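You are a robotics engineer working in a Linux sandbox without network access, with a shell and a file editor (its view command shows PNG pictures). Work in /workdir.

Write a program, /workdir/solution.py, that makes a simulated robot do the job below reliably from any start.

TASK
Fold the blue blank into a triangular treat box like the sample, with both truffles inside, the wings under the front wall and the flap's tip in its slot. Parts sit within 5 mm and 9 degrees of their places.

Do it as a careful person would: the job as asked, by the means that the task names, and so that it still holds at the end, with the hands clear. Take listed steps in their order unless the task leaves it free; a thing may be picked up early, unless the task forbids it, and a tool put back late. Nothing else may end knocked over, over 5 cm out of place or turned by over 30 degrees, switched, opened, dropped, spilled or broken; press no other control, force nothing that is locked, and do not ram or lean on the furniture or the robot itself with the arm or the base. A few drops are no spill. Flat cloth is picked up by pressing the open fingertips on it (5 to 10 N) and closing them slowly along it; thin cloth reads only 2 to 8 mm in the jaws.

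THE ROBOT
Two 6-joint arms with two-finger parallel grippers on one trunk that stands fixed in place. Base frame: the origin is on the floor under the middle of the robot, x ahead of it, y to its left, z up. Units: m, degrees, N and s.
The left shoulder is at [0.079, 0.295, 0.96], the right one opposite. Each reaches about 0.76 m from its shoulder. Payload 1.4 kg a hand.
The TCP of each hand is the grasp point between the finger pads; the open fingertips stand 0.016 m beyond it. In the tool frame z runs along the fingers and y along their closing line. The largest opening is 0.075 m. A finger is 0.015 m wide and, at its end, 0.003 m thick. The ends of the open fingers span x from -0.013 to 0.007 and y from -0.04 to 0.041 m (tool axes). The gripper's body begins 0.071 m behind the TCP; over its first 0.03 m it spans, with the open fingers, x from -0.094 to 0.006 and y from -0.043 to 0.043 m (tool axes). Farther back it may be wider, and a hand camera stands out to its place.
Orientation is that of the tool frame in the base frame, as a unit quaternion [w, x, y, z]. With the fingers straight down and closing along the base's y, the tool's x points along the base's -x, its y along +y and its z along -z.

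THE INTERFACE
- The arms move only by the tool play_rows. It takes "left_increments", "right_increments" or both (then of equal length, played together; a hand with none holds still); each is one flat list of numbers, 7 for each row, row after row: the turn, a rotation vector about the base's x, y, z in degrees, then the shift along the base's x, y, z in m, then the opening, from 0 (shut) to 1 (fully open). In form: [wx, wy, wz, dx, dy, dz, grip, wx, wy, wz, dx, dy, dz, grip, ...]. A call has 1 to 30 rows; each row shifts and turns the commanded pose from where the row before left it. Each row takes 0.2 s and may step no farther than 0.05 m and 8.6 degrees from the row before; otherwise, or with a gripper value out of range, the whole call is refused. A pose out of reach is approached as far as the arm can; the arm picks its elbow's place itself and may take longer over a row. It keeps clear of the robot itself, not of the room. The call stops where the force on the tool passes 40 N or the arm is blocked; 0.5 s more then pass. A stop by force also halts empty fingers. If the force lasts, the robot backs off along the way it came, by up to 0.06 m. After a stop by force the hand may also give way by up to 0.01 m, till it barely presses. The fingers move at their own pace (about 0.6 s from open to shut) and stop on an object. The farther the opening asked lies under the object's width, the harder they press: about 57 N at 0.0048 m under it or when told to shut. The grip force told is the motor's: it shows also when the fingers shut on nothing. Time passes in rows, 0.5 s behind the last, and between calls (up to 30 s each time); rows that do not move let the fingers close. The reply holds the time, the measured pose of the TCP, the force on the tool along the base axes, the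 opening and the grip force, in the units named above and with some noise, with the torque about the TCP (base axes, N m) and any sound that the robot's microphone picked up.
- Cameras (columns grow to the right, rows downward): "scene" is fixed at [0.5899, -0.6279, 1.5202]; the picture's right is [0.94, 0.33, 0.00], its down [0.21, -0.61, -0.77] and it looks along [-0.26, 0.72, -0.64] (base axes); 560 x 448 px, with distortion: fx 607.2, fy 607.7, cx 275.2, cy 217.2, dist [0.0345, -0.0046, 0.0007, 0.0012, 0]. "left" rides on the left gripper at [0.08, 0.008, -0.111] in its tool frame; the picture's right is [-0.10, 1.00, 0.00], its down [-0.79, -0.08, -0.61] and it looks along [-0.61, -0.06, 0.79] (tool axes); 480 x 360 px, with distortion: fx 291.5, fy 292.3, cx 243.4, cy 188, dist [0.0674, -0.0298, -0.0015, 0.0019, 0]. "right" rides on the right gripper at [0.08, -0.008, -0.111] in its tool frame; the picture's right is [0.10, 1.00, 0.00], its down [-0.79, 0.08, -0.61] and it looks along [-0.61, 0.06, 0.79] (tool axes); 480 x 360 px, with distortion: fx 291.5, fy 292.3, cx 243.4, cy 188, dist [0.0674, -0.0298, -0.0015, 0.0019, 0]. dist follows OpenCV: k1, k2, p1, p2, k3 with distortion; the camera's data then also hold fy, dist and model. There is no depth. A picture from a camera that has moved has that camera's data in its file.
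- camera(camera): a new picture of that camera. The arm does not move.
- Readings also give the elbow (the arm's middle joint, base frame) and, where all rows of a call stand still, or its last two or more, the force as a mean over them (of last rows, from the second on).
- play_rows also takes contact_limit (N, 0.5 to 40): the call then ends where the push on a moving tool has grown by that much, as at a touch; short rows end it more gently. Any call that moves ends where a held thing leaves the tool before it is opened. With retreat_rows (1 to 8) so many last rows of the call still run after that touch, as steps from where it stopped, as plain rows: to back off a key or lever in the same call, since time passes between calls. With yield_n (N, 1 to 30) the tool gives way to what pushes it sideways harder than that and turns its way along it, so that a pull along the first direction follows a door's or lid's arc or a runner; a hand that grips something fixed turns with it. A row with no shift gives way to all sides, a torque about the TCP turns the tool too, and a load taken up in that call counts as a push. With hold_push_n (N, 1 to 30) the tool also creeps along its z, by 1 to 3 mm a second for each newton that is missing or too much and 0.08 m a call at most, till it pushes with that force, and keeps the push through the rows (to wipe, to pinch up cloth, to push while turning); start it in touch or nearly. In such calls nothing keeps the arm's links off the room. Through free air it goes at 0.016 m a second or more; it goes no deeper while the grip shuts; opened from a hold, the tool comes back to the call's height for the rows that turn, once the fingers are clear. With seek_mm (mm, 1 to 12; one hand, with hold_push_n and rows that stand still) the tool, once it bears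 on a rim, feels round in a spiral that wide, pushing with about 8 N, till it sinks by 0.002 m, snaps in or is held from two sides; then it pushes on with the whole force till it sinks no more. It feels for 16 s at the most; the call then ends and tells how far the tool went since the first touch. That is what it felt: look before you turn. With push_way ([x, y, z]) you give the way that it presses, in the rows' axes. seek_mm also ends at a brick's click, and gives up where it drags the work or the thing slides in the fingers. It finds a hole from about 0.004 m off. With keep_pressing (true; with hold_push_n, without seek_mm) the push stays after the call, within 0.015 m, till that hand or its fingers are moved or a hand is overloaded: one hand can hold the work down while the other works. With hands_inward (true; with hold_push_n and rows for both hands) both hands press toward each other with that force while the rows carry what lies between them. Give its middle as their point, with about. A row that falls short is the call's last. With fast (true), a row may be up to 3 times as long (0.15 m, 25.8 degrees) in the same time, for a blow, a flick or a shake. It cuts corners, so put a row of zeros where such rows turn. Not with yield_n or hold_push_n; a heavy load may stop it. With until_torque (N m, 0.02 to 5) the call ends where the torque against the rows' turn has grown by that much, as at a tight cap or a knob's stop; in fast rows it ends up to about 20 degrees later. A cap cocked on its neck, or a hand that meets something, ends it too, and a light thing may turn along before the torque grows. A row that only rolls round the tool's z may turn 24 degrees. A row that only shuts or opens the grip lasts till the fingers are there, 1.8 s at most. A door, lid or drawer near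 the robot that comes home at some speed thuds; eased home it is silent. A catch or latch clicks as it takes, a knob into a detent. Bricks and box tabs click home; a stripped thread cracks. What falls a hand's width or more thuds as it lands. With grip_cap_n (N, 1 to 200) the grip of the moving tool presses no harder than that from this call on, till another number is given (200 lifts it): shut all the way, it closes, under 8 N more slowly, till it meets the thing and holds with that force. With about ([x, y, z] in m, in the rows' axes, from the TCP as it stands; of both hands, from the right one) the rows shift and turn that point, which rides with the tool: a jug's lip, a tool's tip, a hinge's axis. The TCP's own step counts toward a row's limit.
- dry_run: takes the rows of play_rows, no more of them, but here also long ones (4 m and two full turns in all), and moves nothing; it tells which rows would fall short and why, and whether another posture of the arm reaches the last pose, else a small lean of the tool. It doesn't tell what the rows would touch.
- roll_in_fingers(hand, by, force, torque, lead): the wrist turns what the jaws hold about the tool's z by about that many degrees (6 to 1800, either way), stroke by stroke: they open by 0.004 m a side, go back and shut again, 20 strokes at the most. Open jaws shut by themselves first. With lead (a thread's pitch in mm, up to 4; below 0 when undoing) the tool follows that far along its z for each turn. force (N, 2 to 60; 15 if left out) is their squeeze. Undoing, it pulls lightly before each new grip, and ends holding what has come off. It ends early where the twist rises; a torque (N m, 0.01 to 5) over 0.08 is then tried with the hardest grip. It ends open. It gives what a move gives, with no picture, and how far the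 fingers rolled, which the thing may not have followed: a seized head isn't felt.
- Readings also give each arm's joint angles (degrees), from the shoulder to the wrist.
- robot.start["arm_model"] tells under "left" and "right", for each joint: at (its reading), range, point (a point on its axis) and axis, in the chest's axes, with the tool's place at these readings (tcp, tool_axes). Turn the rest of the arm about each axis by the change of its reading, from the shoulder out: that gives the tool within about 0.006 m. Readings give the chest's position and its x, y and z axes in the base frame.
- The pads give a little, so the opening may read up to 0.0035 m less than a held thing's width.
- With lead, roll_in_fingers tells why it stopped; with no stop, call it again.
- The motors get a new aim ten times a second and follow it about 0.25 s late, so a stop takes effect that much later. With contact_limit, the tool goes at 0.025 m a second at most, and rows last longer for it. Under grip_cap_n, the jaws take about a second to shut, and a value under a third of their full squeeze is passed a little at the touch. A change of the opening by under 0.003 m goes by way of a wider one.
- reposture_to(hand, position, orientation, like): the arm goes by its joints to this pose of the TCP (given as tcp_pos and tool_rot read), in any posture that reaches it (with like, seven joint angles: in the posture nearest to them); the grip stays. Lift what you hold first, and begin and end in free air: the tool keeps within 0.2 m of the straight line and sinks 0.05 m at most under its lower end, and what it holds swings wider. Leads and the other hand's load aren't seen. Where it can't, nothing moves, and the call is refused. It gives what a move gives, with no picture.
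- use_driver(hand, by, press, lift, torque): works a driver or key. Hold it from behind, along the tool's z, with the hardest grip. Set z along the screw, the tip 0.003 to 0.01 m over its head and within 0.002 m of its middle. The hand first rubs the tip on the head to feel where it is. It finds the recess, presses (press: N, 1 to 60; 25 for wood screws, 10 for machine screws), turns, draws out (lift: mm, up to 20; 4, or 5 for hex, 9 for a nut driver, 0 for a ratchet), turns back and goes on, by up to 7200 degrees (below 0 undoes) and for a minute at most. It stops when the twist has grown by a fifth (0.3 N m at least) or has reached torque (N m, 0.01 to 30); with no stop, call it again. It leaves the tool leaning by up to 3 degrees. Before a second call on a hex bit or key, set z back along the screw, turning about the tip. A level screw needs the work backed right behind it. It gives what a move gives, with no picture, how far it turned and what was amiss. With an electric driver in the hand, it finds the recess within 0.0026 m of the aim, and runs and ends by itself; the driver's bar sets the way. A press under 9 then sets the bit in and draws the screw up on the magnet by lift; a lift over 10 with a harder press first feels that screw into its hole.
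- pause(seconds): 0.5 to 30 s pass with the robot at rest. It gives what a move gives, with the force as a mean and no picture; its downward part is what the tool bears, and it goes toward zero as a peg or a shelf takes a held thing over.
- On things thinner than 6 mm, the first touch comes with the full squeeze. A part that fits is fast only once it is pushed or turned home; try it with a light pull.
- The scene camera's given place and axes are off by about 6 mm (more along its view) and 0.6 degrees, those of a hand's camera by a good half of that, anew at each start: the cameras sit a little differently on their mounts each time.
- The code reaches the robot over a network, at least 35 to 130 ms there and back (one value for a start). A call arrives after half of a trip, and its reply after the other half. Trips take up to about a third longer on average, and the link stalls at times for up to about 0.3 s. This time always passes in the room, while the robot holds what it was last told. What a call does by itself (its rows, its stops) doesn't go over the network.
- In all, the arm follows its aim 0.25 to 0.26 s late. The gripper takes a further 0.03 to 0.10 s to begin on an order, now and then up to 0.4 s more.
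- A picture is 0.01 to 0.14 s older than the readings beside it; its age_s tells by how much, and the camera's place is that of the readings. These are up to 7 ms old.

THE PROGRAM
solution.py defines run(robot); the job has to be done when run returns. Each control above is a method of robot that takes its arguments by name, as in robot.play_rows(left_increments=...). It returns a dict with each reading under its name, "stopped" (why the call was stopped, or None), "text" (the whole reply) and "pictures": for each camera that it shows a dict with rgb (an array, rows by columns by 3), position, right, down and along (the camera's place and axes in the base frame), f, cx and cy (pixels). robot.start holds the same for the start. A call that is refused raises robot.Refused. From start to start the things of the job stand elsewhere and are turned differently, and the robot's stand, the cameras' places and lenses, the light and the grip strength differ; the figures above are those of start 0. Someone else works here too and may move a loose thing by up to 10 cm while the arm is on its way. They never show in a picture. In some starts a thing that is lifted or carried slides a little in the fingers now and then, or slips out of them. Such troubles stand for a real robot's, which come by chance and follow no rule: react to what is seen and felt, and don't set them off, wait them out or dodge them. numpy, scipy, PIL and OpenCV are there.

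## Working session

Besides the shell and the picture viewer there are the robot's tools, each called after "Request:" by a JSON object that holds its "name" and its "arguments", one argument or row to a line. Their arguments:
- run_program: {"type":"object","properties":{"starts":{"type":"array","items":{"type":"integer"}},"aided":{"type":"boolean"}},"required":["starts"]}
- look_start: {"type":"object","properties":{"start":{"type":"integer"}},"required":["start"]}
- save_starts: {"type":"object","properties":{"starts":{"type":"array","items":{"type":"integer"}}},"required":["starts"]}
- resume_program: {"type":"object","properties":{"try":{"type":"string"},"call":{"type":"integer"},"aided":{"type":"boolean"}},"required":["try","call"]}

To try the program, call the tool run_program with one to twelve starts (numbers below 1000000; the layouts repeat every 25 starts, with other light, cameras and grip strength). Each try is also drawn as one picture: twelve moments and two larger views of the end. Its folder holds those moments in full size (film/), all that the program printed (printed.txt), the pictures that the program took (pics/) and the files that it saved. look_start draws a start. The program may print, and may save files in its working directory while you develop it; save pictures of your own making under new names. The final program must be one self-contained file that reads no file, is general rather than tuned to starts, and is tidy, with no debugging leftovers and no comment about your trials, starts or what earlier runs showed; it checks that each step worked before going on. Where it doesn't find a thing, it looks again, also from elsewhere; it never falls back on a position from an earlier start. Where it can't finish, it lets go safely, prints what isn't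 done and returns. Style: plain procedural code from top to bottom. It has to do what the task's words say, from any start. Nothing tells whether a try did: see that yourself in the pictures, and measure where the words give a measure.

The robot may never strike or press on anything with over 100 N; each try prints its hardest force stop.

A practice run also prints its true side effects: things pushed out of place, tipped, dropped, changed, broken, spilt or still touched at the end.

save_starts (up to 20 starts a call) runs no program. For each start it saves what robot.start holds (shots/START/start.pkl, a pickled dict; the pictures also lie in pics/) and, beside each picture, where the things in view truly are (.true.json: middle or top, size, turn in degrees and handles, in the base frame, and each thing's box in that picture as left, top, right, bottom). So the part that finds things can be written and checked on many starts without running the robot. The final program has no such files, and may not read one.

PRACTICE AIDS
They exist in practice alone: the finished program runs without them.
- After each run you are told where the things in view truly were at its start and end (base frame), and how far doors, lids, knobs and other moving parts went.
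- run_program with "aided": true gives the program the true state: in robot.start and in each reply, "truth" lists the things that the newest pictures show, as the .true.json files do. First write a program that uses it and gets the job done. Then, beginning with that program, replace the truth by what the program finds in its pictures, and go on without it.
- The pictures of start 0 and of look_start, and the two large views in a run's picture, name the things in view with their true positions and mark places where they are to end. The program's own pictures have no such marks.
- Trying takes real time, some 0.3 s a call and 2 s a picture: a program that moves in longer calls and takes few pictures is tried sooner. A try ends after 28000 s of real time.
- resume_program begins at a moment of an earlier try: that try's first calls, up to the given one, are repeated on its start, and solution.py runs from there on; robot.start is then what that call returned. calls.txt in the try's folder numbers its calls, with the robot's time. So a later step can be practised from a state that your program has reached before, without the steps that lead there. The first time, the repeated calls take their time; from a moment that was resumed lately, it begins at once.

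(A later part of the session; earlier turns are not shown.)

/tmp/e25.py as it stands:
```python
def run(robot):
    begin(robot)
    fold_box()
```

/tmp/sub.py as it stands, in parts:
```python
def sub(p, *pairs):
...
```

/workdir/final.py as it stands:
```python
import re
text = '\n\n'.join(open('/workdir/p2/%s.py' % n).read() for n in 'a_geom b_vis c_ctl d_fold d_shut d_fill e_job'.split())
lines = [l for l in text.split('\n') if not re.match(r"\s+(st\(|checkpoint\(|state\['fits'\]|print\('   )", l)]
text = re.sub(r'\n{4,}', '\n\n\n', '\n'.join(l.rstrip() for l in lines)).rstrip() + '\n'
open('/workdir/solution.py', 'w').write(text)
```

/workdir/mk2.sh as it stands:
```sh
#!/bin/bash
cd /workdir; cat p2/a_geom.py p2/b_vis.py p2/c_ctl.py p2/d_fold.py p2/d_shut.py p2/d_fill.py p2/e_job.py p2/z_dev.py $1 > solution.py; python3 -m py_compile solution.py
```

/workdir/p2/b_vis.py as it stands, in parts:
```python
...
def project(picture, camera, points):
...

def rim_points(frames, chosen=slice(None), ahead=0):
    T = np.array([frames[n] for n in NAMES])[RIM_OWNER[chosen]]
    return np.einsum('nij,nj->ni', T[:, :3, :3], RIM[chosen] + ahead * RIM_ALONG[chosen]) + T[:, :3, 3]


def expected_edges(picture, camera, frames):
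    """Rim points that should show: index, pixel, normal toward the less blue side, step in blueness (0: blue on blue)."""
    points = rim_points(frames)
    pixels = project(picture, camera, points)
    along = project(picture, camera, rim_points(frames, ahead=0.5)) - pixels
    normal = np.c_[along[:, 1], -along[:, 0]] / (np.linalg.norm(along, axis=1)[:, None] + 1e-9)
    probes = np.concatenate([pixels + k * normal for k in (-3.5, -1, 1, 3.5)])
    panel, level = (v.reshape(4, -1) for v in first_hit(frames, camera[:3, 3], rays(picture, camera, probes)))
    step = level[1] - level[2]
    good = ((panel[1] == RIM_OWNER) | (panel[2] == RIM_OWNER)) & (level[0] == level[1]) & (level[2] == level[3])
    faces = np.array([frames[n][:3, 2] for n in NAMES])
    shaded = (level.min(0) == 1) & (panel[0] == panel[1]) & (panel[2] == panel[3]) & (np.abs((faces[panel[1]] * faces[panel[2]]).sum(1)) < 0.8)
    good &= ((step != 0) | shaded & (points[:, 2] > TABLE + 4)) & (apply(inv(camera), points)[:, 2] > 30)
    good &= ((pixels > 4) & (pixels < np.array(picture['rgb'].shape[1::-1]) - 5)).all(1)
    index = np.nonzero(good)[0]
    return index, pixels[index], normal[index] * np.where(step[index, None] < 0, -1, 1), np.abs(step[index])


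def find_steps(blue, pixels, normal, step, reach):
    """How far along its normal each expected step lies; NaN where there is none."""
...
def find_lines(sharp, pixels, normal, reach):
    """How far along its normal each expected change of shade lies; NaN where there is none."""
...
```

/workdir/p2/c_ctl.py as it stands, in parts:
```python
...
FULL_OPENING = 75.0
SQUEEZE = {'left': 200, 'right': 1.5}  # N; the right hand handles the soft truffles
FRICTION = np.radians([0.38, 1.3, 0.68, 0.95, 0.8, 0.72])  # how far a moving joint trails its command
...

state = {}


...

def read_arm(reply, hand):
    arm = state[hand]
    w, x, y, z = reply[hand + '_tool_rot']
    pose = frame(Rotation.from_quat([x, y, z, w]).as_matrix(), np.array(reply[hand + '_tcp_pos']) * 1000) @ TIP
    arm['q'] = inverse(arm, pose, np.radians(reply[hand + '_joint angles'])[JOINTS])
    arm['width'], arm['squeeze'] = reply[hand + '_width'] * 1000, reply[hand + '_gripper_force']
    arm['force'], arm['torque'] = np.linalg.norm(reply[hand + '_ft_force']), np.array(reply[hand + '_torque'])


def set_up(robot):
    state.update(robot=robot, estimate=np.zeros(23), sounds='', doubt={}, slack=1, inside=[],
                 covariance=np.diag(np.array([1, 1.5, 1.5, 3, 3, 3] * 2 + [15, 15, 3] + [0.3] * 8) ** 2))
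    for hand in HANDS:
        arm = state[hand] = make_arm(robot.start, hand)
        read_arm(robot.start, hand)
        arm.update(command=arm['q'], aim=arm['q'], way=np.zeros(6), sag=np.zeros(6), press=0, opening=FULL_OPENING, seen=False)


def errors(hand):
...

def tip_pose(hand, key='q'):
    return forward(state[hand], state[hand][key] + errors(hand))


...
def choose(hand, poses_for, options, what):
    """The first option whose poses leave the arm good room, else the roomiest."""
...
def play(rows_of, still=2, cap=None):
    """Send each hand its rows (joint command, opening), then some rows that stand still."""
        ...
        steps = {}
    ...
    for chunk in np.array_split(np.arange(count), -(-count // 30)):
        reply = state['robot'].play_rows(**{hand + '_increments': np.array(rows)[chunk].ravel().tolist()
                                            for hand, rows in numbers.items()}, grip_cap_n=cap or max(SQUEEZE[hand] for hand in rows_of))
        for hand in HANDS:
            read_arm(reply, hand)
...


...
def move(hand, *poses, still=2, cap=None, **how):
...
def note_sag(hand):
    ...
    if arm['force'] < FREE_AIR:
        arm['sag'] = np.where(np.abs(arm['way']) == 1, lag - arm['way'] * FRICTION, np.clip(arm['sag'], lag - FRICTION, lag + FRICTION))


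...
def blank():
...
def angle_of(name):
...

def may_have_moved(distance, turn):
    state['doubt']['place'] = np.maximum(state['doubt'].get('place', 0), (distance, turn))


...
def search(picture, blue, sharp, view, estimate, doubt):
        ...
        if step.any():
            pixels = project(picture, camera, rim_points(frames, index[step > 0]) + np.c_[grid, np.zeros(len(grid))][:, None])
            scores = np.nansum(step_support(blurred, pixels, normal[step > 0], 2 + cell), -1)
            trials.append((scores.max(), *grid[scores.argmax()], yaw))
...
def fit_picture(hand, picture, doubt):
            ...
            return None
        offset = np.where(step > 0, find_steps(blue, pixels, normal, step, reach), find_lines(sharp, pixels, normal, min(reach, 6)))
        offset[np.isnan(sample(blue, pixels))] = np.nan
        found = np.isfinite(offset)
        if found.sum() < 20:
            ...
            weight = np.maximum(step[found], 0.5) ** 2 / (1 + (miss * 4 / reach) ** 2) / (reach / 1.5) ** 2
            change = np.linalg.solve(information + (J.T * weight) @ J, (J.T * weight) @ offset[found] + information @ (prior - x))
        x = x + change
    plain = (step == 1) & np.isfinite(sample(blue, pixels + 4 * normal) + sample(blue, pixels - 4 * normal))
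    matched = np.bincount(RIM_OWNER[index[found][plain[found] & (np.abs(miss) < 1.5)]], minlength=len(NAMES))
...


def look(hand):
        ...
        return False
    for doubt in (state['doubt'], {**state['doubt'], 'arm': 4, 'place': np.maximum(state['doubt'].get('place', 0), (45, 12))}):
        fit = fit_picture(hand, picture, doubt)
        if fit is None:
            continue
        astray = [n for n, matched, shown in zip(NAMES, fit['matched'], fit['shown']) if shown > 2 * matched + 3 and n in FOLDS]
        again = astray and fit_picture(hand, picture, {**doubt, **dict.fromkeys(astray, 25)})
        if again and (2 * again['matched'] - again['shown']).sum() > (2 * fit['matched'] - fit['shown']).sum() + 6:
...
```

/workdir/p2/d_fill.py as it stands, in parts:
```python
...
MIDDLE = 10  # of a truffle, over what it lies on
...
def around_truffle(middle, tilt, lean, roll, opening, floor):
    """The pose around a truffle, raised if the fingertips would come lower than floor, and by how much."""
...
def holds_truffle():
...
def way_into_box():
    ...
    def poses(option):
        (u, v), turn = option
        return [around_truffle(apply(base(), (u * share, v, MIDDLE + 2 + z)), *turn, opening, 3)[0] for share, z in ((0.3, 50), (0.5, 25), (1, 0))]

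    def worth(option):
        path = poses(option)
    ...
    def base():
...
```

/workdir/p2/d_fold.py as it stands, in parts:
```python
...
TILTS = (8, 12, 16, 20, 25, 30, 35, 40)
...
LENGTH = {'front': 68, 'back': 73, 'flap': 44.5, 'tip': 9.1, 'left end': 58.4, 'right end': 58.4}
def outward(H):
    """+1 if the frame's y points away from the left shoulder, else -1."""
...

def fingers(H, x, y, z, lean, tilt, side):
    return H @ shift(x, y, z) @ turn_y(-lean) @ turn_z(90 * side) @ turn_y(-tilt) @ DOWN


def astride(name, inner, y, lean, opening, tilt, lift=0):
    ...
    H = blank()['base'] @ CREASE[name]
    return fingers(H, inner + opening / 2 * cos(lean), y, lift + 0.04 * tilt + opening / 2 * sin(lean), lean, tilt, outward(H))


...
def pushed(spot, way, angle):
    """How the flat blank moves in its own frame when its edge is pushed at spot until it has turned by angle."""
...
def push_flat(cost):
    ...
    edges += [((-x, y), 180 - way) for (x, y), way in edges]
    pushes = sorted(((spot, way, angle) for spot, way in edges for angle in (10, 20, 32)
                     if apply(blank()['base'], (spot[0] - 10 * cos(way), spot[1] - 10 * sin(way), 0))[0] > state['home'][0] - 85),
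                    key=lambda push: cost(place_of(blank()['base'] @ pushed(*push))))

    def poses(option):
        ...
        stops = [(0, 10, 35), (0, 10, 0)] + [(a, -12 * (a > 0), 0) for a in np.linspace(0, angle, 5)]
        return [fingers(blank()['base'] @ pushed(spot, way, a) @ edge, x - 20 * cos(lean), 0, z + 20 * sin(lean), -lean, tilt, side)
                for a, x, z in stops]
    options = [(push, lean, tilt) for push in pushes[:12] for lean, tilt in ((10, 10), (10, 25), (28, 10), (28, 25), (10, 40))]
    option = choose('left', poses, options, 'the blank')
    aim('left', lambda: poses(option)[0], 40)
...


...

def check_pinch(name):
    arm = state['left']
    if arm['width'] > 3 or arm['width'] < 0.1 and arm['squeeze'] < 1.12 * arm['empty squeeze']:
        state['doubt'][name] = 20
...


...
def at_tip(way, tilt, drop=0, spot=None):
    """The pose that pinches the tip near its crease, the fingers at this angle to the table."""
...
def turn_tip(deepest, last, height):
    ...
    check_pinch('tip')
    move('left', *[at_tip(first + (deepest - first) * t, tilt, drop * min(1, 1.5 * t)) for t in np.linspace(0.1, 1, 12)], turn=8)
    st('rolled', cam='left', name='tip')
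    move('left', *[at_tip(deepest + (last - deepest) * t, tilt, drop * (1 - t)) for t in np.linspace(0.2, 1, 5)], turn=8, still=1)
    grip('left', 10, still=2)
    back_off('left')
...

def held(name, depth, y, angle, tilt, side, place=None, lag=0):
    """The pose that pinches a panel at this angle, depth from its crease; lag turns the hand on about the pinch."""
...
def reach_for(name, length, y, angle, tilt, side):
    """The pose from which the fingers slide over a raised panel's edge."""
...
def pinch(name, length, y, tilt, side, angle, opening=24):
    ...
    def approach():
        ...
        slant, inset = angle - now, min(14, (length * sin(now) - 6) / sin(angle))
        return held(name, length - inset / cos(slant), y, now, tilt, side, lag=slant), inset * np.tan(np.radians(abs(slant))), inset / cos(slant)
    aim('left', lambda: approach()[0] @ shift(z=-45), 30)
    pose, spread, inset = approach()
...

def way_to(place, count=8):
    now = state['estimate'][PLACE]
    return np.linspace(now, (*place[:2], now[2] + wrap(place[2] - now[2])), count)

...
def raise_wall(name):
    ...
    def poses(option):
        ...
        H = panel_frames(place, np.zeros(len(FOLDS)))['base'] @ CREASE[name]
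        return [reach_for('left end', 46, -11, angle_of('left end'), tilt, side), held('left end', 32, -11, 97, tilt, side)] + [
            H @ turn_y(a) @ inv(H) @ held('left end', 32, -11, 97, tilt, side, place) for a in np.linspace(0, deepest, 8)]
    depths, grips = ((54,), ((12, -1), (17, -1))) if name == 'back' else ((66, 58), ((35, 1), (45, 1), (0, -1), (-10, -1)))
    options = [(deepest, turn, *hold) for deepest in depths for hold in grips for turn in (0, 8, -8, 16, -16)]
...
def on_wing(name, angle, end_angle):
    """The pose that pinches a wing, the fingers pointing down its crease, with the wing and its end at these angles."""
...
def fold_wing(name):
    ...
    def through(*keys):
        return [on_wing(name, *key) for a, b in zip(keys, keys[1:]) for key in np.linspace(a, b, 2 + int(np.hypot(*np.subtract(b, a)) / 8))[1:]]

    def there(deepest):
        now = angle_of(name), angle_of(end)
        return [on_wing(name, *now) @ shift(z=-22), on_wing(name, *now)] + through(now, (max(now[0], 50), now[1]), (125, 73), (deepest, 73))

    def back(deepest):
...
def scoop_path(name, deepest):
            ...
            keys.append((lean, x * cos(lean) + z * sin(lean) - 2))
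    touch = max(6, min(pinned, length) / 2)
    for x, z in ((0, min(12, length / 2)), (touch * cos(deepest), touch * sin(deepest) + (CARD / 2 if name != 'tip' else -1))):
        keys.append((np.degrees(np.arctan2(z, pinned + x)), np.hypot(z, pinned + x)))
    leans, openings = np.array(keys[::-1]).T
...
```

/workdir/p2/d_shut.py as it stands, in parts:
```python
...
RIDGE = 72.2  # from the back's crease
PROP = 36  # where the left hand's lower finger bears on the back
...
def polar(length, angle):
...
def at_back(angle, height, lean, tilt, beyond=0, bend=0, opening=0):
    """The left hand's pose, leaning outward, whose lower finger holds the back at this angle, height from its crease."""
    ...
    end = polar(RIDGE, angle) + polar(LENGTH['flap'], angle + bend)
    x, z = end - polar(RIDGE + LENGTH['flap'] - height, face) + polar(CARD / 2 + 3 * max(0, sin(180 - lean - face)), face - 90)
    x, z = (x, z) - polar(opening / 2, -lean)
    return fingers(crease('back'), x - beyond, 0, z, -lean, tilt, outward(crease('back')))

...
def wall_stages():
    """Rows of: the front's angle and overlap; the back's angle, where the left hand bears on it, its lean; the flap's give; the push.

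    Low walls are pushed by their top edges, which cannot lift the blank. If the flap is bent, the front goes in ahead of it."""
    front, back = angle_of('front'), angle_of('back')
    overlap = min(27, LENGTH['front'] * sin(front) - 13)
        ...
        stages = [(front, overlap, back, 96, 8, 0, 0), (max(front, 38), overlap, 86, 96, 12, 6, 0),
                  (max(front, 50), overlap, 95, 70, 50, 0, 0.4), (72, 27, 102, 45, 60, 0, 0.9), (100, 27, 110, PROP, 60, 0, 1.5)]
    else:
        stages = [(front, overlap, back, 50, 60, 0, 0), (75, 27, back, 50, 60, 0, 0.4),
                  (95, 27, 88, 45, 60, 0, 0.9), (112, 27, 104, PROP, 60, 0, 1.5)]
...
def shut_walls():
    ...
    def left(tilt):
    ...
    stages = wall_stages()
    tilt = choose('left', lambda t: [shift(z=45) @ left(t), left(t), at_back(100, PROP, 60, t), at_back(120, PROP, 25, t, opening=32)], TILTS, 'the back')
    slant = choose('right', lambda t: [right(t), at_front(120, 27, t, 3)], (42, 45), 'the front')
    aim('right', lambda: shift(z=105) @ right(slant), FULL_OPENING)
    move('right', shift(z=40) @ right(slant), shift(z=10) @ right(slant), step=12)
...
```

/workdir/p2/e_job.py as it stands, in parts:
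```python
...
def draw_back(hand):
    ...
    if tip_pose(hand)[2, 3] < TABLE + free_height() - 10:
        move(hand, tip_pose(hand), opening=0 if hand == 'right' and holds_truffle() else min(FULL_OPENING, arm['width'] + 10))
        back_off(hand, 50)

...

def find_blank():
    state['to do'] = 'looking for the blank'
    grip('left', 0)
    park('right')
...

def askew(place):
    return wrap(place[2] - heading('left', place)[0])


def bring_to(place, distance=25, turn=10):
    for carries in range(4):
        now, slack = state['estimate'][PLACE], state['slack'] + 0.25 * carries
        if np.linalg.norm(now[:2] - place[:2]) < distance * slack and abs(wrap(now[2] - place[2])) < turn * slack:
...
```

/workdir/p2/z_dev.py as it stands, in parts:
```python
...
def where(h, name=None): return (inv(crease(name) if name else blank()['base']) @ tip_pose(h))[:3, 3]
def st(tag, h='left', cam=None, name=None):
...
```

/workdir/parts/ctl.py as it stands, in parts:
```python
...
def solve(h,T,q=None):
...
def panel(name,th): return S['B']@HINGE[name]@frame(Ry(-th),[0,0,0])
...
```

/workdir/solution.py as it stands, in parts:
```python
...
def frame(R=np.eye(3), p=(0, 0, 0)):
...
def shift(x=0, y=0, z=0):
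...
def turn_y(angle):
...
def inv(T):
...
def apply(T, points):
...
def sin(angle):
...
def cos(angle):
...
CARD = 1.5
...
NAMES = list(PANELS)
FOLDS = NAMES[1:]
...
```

```bash
cd /workdir && python3 - <<'EOF'
from sub import sub
sub('p2/b_vis.py',
("""    shaded = (level.min(0) == 1) & (panel[0] == panel[1]) & (panel[2] == panel[3]) & (np.abs((faces[panel[1]] * faces[panel[2]]).sum(1)) < 0.8)
""", """    angled = np.abs((faces[panel[1]] * faces[panel[2]]).sum(1)) < 0.8
    shaded = (level.min(0) == 1) & (panel[0] == panel[1]) & (panel[2] == panel[3]) & angled
"""),
('''def rim_points(frames, chosen=slice(None), ahead=0):
''', '''def rim_points(frames, chosen=slice(None), ahead=0):
    """The edge points in the room, shifted along their edges by ahead."""
'''))
sub('p2/c_ctl.py',
("""        arm.update(command=arm['q'], aim=arm['q'], way=np.zeros(6), sag=np.zeros(6), press=0, opening=FULL_OPENING, seen=False)
""", """        arm.update(command=arm['q'], aim=arm['q'], way=np.zeros(6), sag=np.zeros(6), press=0,
                   opening=FULL_OPENING, seen=False)
"""),
("""        reply = state['robot'].play_rows(**{hand + '_increments': np.array(rows)[chunk].ravel().tolist()
                                            for hand, rows in numbers.items()}, grip_cap_n=cap or max(SQUEEZE[hand] for hand in rows_of))
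""", """        increments = {hand + '_increments': np.array(rows)[chunk].ravel().tolist() for hand, rows in numbers.items()}
        reply = state['robot'].play_rows(**increments, grip_cap_n=cap or max(SQUEEZE[hand] for hand in rows_of))
"""),
("""        arm['sag'] = np.where(np.abs(arm['way']) == 1, lag - arm['way'] * FRICTION, np.clip(arm['sag'], lag - FRICTION, lag + FRICTION))
""", """        kept = np.clip(arm['sag'], lag - FRICTION, lag + FRICTION)
        arm['sag'] = np.where(np.abs(arm['way']) == 1, lag - arm['way'] * FRICTION, kept)
"""),
("""            pixels = project(picture, camera, rim_points(frames, index[step > 0]) + np.c_[grid, np.zeros(len(grid))][:, None])
""", """            shifted = rim_points(frames, index[step > 0]) + np.c_[grid, np.zeros(len(grid))][:, None]
            pixels = project(picture, camera, shifted)
"""),
("""        offset = np.where(step > 0, find_steps(blue, pixels, normal, step, reach), find_lines(sharp, pixels, normal, min(reach, 6)))
""", """        offset = np.where(step > 0, find_steps(blue, pixels, normal, step, reach),
                          find_lines(sharp, pixels, normal, min(reach, 6)))
"""),
("""            change = np.linalg.solve(information + (J.T * weight) @ J, (J.T * weight) @ offset[found] + information @ (prior - x))
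""", """            change = np.linalg.solve(information + (J.T * weight) @ J,
                                     (J.T * weight) @ offset[found] + information @ (prior - x))
"""),
("""    for doubt in (state['doubt'], {**state['doubt'], 'arm': 4, 'place': np.maximum(state['doubt'].get('place', 0), (45, 12))}):
""", """    wider = {**state['doubt'], 'arm': 4, 'place': np.maximum(state['doubt'].get('place', 0), (45, 12))}
    for doubt in (state['doubt'], wider):
"""),
("""        astray = [n for n, matched, shown in zip(NAMES, fit['matched'], fit['shown']) if shown > 2 * matched + 3 and n in FOLDS]
""", """        astray = [n for n, matched, shown in zip(FOLDS, fit['matched'][1:], fit['shown'][1:]) if shown > 2 * matched + 3]
"""),
('''def read_arm(reply, hand):
''', '''def read_arm(reply, hand):
    """Take over a reply's readings."""
'''),
('''def set_up(robot):
''', '''def set_up(robot):
    """Each arm has q (its joints as read), aim (where they should be) and command (the aim and its lead)."""
'''),
('''def tip_pose(hand, key='q'):
''', '''def tip_pose(hand, key='q'):
    """Where the fingertips truly are, or are aimed."""
'''),
('''def may_have_moved(distance, turn):
''', '''def may_have_moved(distance, turn):
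    """Widen the next picture's search for the blank's place."""
'''),
("state = {}\n", "state = {}  # the robot, both arms and what is known of the blank\n"),
)
sub('p2/d_fold.py',
("""    return fingers(H, inner + opening / 2 * cos(lean), y, lift + 0.04 * tilt + opening / 2 * sin(lean), lean, tilt, outward(H))
""", """    x, z = inner + opening / 2 * cos(lean), lift + 0.04 * tilt + opening / 2 * sin(lean)
    return fingers(H, x, y, z, lean, tilt, outward(H))
"""),
("""    pushes = sorted(((spot, way, angle) for spot, way in edges for angle in (10, 20, 32)
                     if apply(blank()['base'], (spot[0] - 10 * cos(way), spot[1] - 10 * sin(way), 0))[0] > state['home'][0] - 85),
""", """    edges = [((x, y), way) for (x, y), way in edges
             if apply(blank()['base'], (x - 10 * cos(way), y - 10 * sin(way), 0))[0] > state['home'][0] - 85]
    pushes = sorted(((spot, way, angle) for spot, way in edges for angle in (10, 20, 32)),
"""),
("""        return [fingers(blank()['base'] @ pushed(spot, way, a) @ edge, x - 20 * cos(lean), 0, z + 20 * sin(lean), -lean, tilt, side)
                for a, x, z in stops]
    options = [(push, lean, tilt) for push in pushes[:12] for lean, tilt in ((10, 10), (10, 25), (28, 10), (28, 25), (10, 40))]
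""", """        return [fingers(blank()['base'] @ pushed(spot, way, a) @ edge, x - 20 * cos(lean), 0, z + 20 * sin(lean),
                        -lean, tilt, side) for a, x, z in stops]
    options = [(push, *slant) for push in pushes[:12] for slant in ((10, 10), (10, 25), (28, 10), (28, 25), (10, 40))]
"""),
("""    move('left', *[at_tip(first + (deepest - first) * t, tilt, drop * min(1, 1.5 * t)) for t in np.linspace(0.1, 1, 12)], turn=8)
""", """    there = [at_tip(first + (deepest - first) * t, tilt, drop * min(1, 1.5 * t)) for t in np.linspace(0.1, 1, 12)]
    back = [at_tip(deepest + (last - deepest) * t, tilt, drop * (1 - t)) for t in np.linspace(0.2, 1, 5)]
    move('left', *there, turn=8)
"""),
("""    move('left', *[at_tip(deepest + (last - deepest) * t, tilt, drop * (1 - t)) for t in np.linspace(0.2, 1, 5)], turn=8, still=1)
""", """    move('left', *back, turn=8, still=1)
"""),
("""        return held(name, length - inset / cos(slant), y, now, tilt, side, lag=slant), inset * np.tan(np.radians(abs(slant))), inset / cos(slant)
""", """        along, aside = inset / cos(slant), inset * np.tan(np.radians(abs(slant)))
        return held(name, length - along, y, now, tilt, side, lag=slant), aside, along
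"""),
("""        return [reach_for('left end', 46, -11, angle_of('left end'), tilt, side), held('left end', 32, -11, 97, tilt, side)] + [
            H @ turn_y(a) @ inv(H) @ held('left end', 32, -11, 97, tilt, side, place) for a in np.linspace(0, deepest, 8)]
""", """        turned = held('left end', 32, -11, 97, tilt, side, place)
        return [reach_for('left end', 46, -11, angle_of('left end'), tilt, side), held('left end', 32, -11, 97, tilt, side),
                *[H @ turn_y(a) @ inv(H) @ turned for a in np.linspace(0, deepest, 8)]]
"""),
("""        return [on_wing(name, *key) for a, b in zip(keys, keys[1:]) for key in np.linspace(a, b, 2 + int(np.hypot(*np.subtract(b, a)) / 8))[1:]]
""", """        return [on_wing(name, *key) for a, b in zip(keys, keys[1:])
                for key in np.linspace(a, b, 2 + int(np.hypot(*np.subtract(b, a)) / 8))[1:]]
"""),
("""        return [on_wing(name, *now) @ shift(z=-22), on_wing(name, *now)] + through(now, (max(now[0], 50), now[1]), (125, 73), (deepest, 73))
""", """        return [on_wing(name, *now) @ shift(z=-22), on_wing(name, *now),
                *through(now, (max(now[0], 50), now[1]), (125, 73), (deepest, 73))]
"""),
("""    touch = max(6, min(pinned, length) / 2)
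    for x, z in ((0, min(12, length / 2)), (touch * cos(deepest), touch * sin(deepest) + (CARD / 2 if name != 'tip' else -1))):
""", """    touch, over = max(6, min(pinned, length) / 2), -1 if name == 'tip' else CARD / 2
    for x, z in ((0, min(12, length / 2)), (touch * cos(deepest), touch * sin(deepest) + over)):
"""),
('''def fingers(H, x, y, z, lean, tilt, side):
''', '''def fingers(H, x, y, z, lean, tilt, side):
    """The pose with the middle of the fingertips at x, y, z in a crease's frame."""
'''),
('''def check_pinch(name):
''', '''def check_pinch(name):
    """Shut jaws with card between them read a little wider, or squeeze harder, than empty ones."""
'''),
('''def way_to(place, count=8):
''', '''def way_to(place, count=8):
    """Places of the blank from where it is to the given one."""
'''),
)
sub('p2/d_shut.py',
("""    x, z = end - polar(RIDGE + LENGTH['flap'] - height, face) + polar(CARD / 2 + 3 * max(0, sin(180 - lean - face)), face - 90)
    x, z = (x, z) - polar(opening / 2, -lean)
""", """    off_face = polar(CARD / 2 + 3 * max(0, sin(180 - lean - face)), face - 90)
    x, z = end - polar(RIDGE + LENGTH['flap'] - height, face) + off_face - polar(opening / 2, -lean)
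"""),
('''    """Rows of: the front's angle and overlap; the back's angle, where the left hand bears on it, its lean; the flap's give; the push.

    Low walls are pushed by their top edges, which cannot lift the blank. If the flap is bent, the front goes in ahead of it."""
''', '''    """The stages of shutting the walls.

    Each holds the front's angle, the right hand's overlap, the back's angle, where the left hand bears on it,
    that hand's lean, the flap's give and the push. Low walls are pushed by their top edges, which cannot lift
    the blank. If the flap is bent, the front goes in ahead of it."""
'''),
("""                  (max(front, 50), overlap, 95, 70, 50, 0, 0.4), (72, 27, 102, 45, 60, 0, 0.9), (100, 27, 110, PROP, 60, 0, 1.5)]
""", """                  (max(front, 50), overlap, 95, 70, 50, 0, 0.4), (72, 27, 102, 45, 60, 0, 0.9),
                  (100, 27, 110, PROP, 60, 0, 1.5)]
"""),
("""    tilt = choose('left', lambda t: [shift(z=45) @ left(t), left(t), at_back(100, PROP, 60, t), at_back(120, PROP, 25, t, opening=32)], TILTS, 'the back')
""", """    tilt = choose('left', lambda t: [shift(z=45) @ left(t), left(t), at_back(100, PROP, 60, t),
                                     at_back(120, PROP, 25, t, opening=32)], TILTS, 'the back')
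"""),
)
sub('p2/d_fill.py',
("""        return [around_truffle(apply(base(), (u * share, v, MIDDLE + 2 + z)), *turn, opening, 3)[0] for share, z in ((0.3, 50), (0.5, 25), (1, 0))]
""", """        return [around_truffle(apply(base(), (u * share, v, MIDDLE + 2 + z)), *turn, opening, 3)[0]
                for share, z in ((0.3, 50), (0.5, 25), (1, 0))]
"""))
sub('p2/e_job.py',
("""        move(hand, tip_pose(hand), opening=0 if hand == 'right' and holds_truffle() else min(FULL_OPENING, arm['width'] + 10))
""", """        loaded = hand == 'right' and holds_truffle()
        move(hand, tip_pose(hand), opening=0 if loaded else min(FULL_OPENING, arm['width'] + 10))
"""),
('''def find_blank():
''', '''def find_blank():
    """Find the blank with the scene camera and the left hand's, and choose the places to work on it."""
'''),
('''def askew(place):
''', '''def askew(place):
    """The angle between the blank's ridge and the left arm's direction."""
'''),
('''def bring_to(place, distance=25, turn=10):
''', '''def bring_to(place, distance=25, turn=10):
    """Carry the blank until it is this near to a place."""
'''),
)
EOF
python3 final.py && python3 -m py_compile solution.py && awk 'length>125' solution.py | wc -l; ./mk2.sh e25.py && timeout 500 python mock2.py 1 15 20 2>&1 | cut -c1-300; python3 final.py
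```

```text
0

# 1 << The box is shut with both truffles inside.  [480.  81. -26.] >> OK 206 
# 15 << The box is shut with both truffles inside.  [480. 150. -26.] >> OK 220 
# 20 << The box is shut with both truffles inside.  [480. 156. -26.] >> OK 223 turn_tip/finished sam:4 sweep_back/finished sam:6
```

```bash
cd /workdir && python3 final.py && cp solution.py final_v1.py && grep -c "st(" solution.py && grep -n "st(" solution.py | head -20
```

```text
17
101:NAMES = list(PANELS)
494:        increments = {hand + '_increments': np.array(rows)[chunk].ravel().tolist() for hand, rows in numbers.items()}
538:    play({hand: plan(hand, list(poses), **how)}, still, cap)
857:                    key=lambda push: cost(place_of(blank()['base'] @ pushed(*push))))
1121:    return pinned, list(zip(np.interp(steps, np.maximum.accumulate(openings), leans), steps)), deepest
1450:def insist(what, missing, step, tries=6, allowed=0, review=survey):
1523:    def cost(place):
1529:        if cost(state['estimate'][PLACE]) < (12 if highest < 12 else 25) * state['slack'] ** 2 + 4 * pushes:
1598:    insist('folding the ends', lambda: 89 - min(map(angle_of, ENDS)), work_on_ends, 36, 5)
1600:        insist('folding the ' + name, lambda: 72 - angle_of(name), lambda: work_on_wing(name, turn), 6, 12)
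1601:    insist('raising the back', lambda: 14 - angle_of('back'), lambda: work_on_wall('back'), 6)
1602:    insist('bending the tip', lambda: abs(angle_of('tip') - 90) - 4.5, work_on_tip, 10, 4)
1603:    insist('raising the front', lambda: 26 - angle_of('front'), lambda: work_on_wall('front'), 6, 10)
1605:        insist('setting the %s upright' % name, lambda: 86 - angle_of(name), lambda: straighten(name), 4, 5)
1606:    insist('folding the back', lambda: 42 - angle_of('back'), work_on_back, 6)
1608:    insist('putting the truffles in', lambda: 2 - len(state['inside']), fill, 8, review=count_truffles)
1609:    insist('shutting the box', lambda: 100 - angle_of('back'), shut_box, 5)
```

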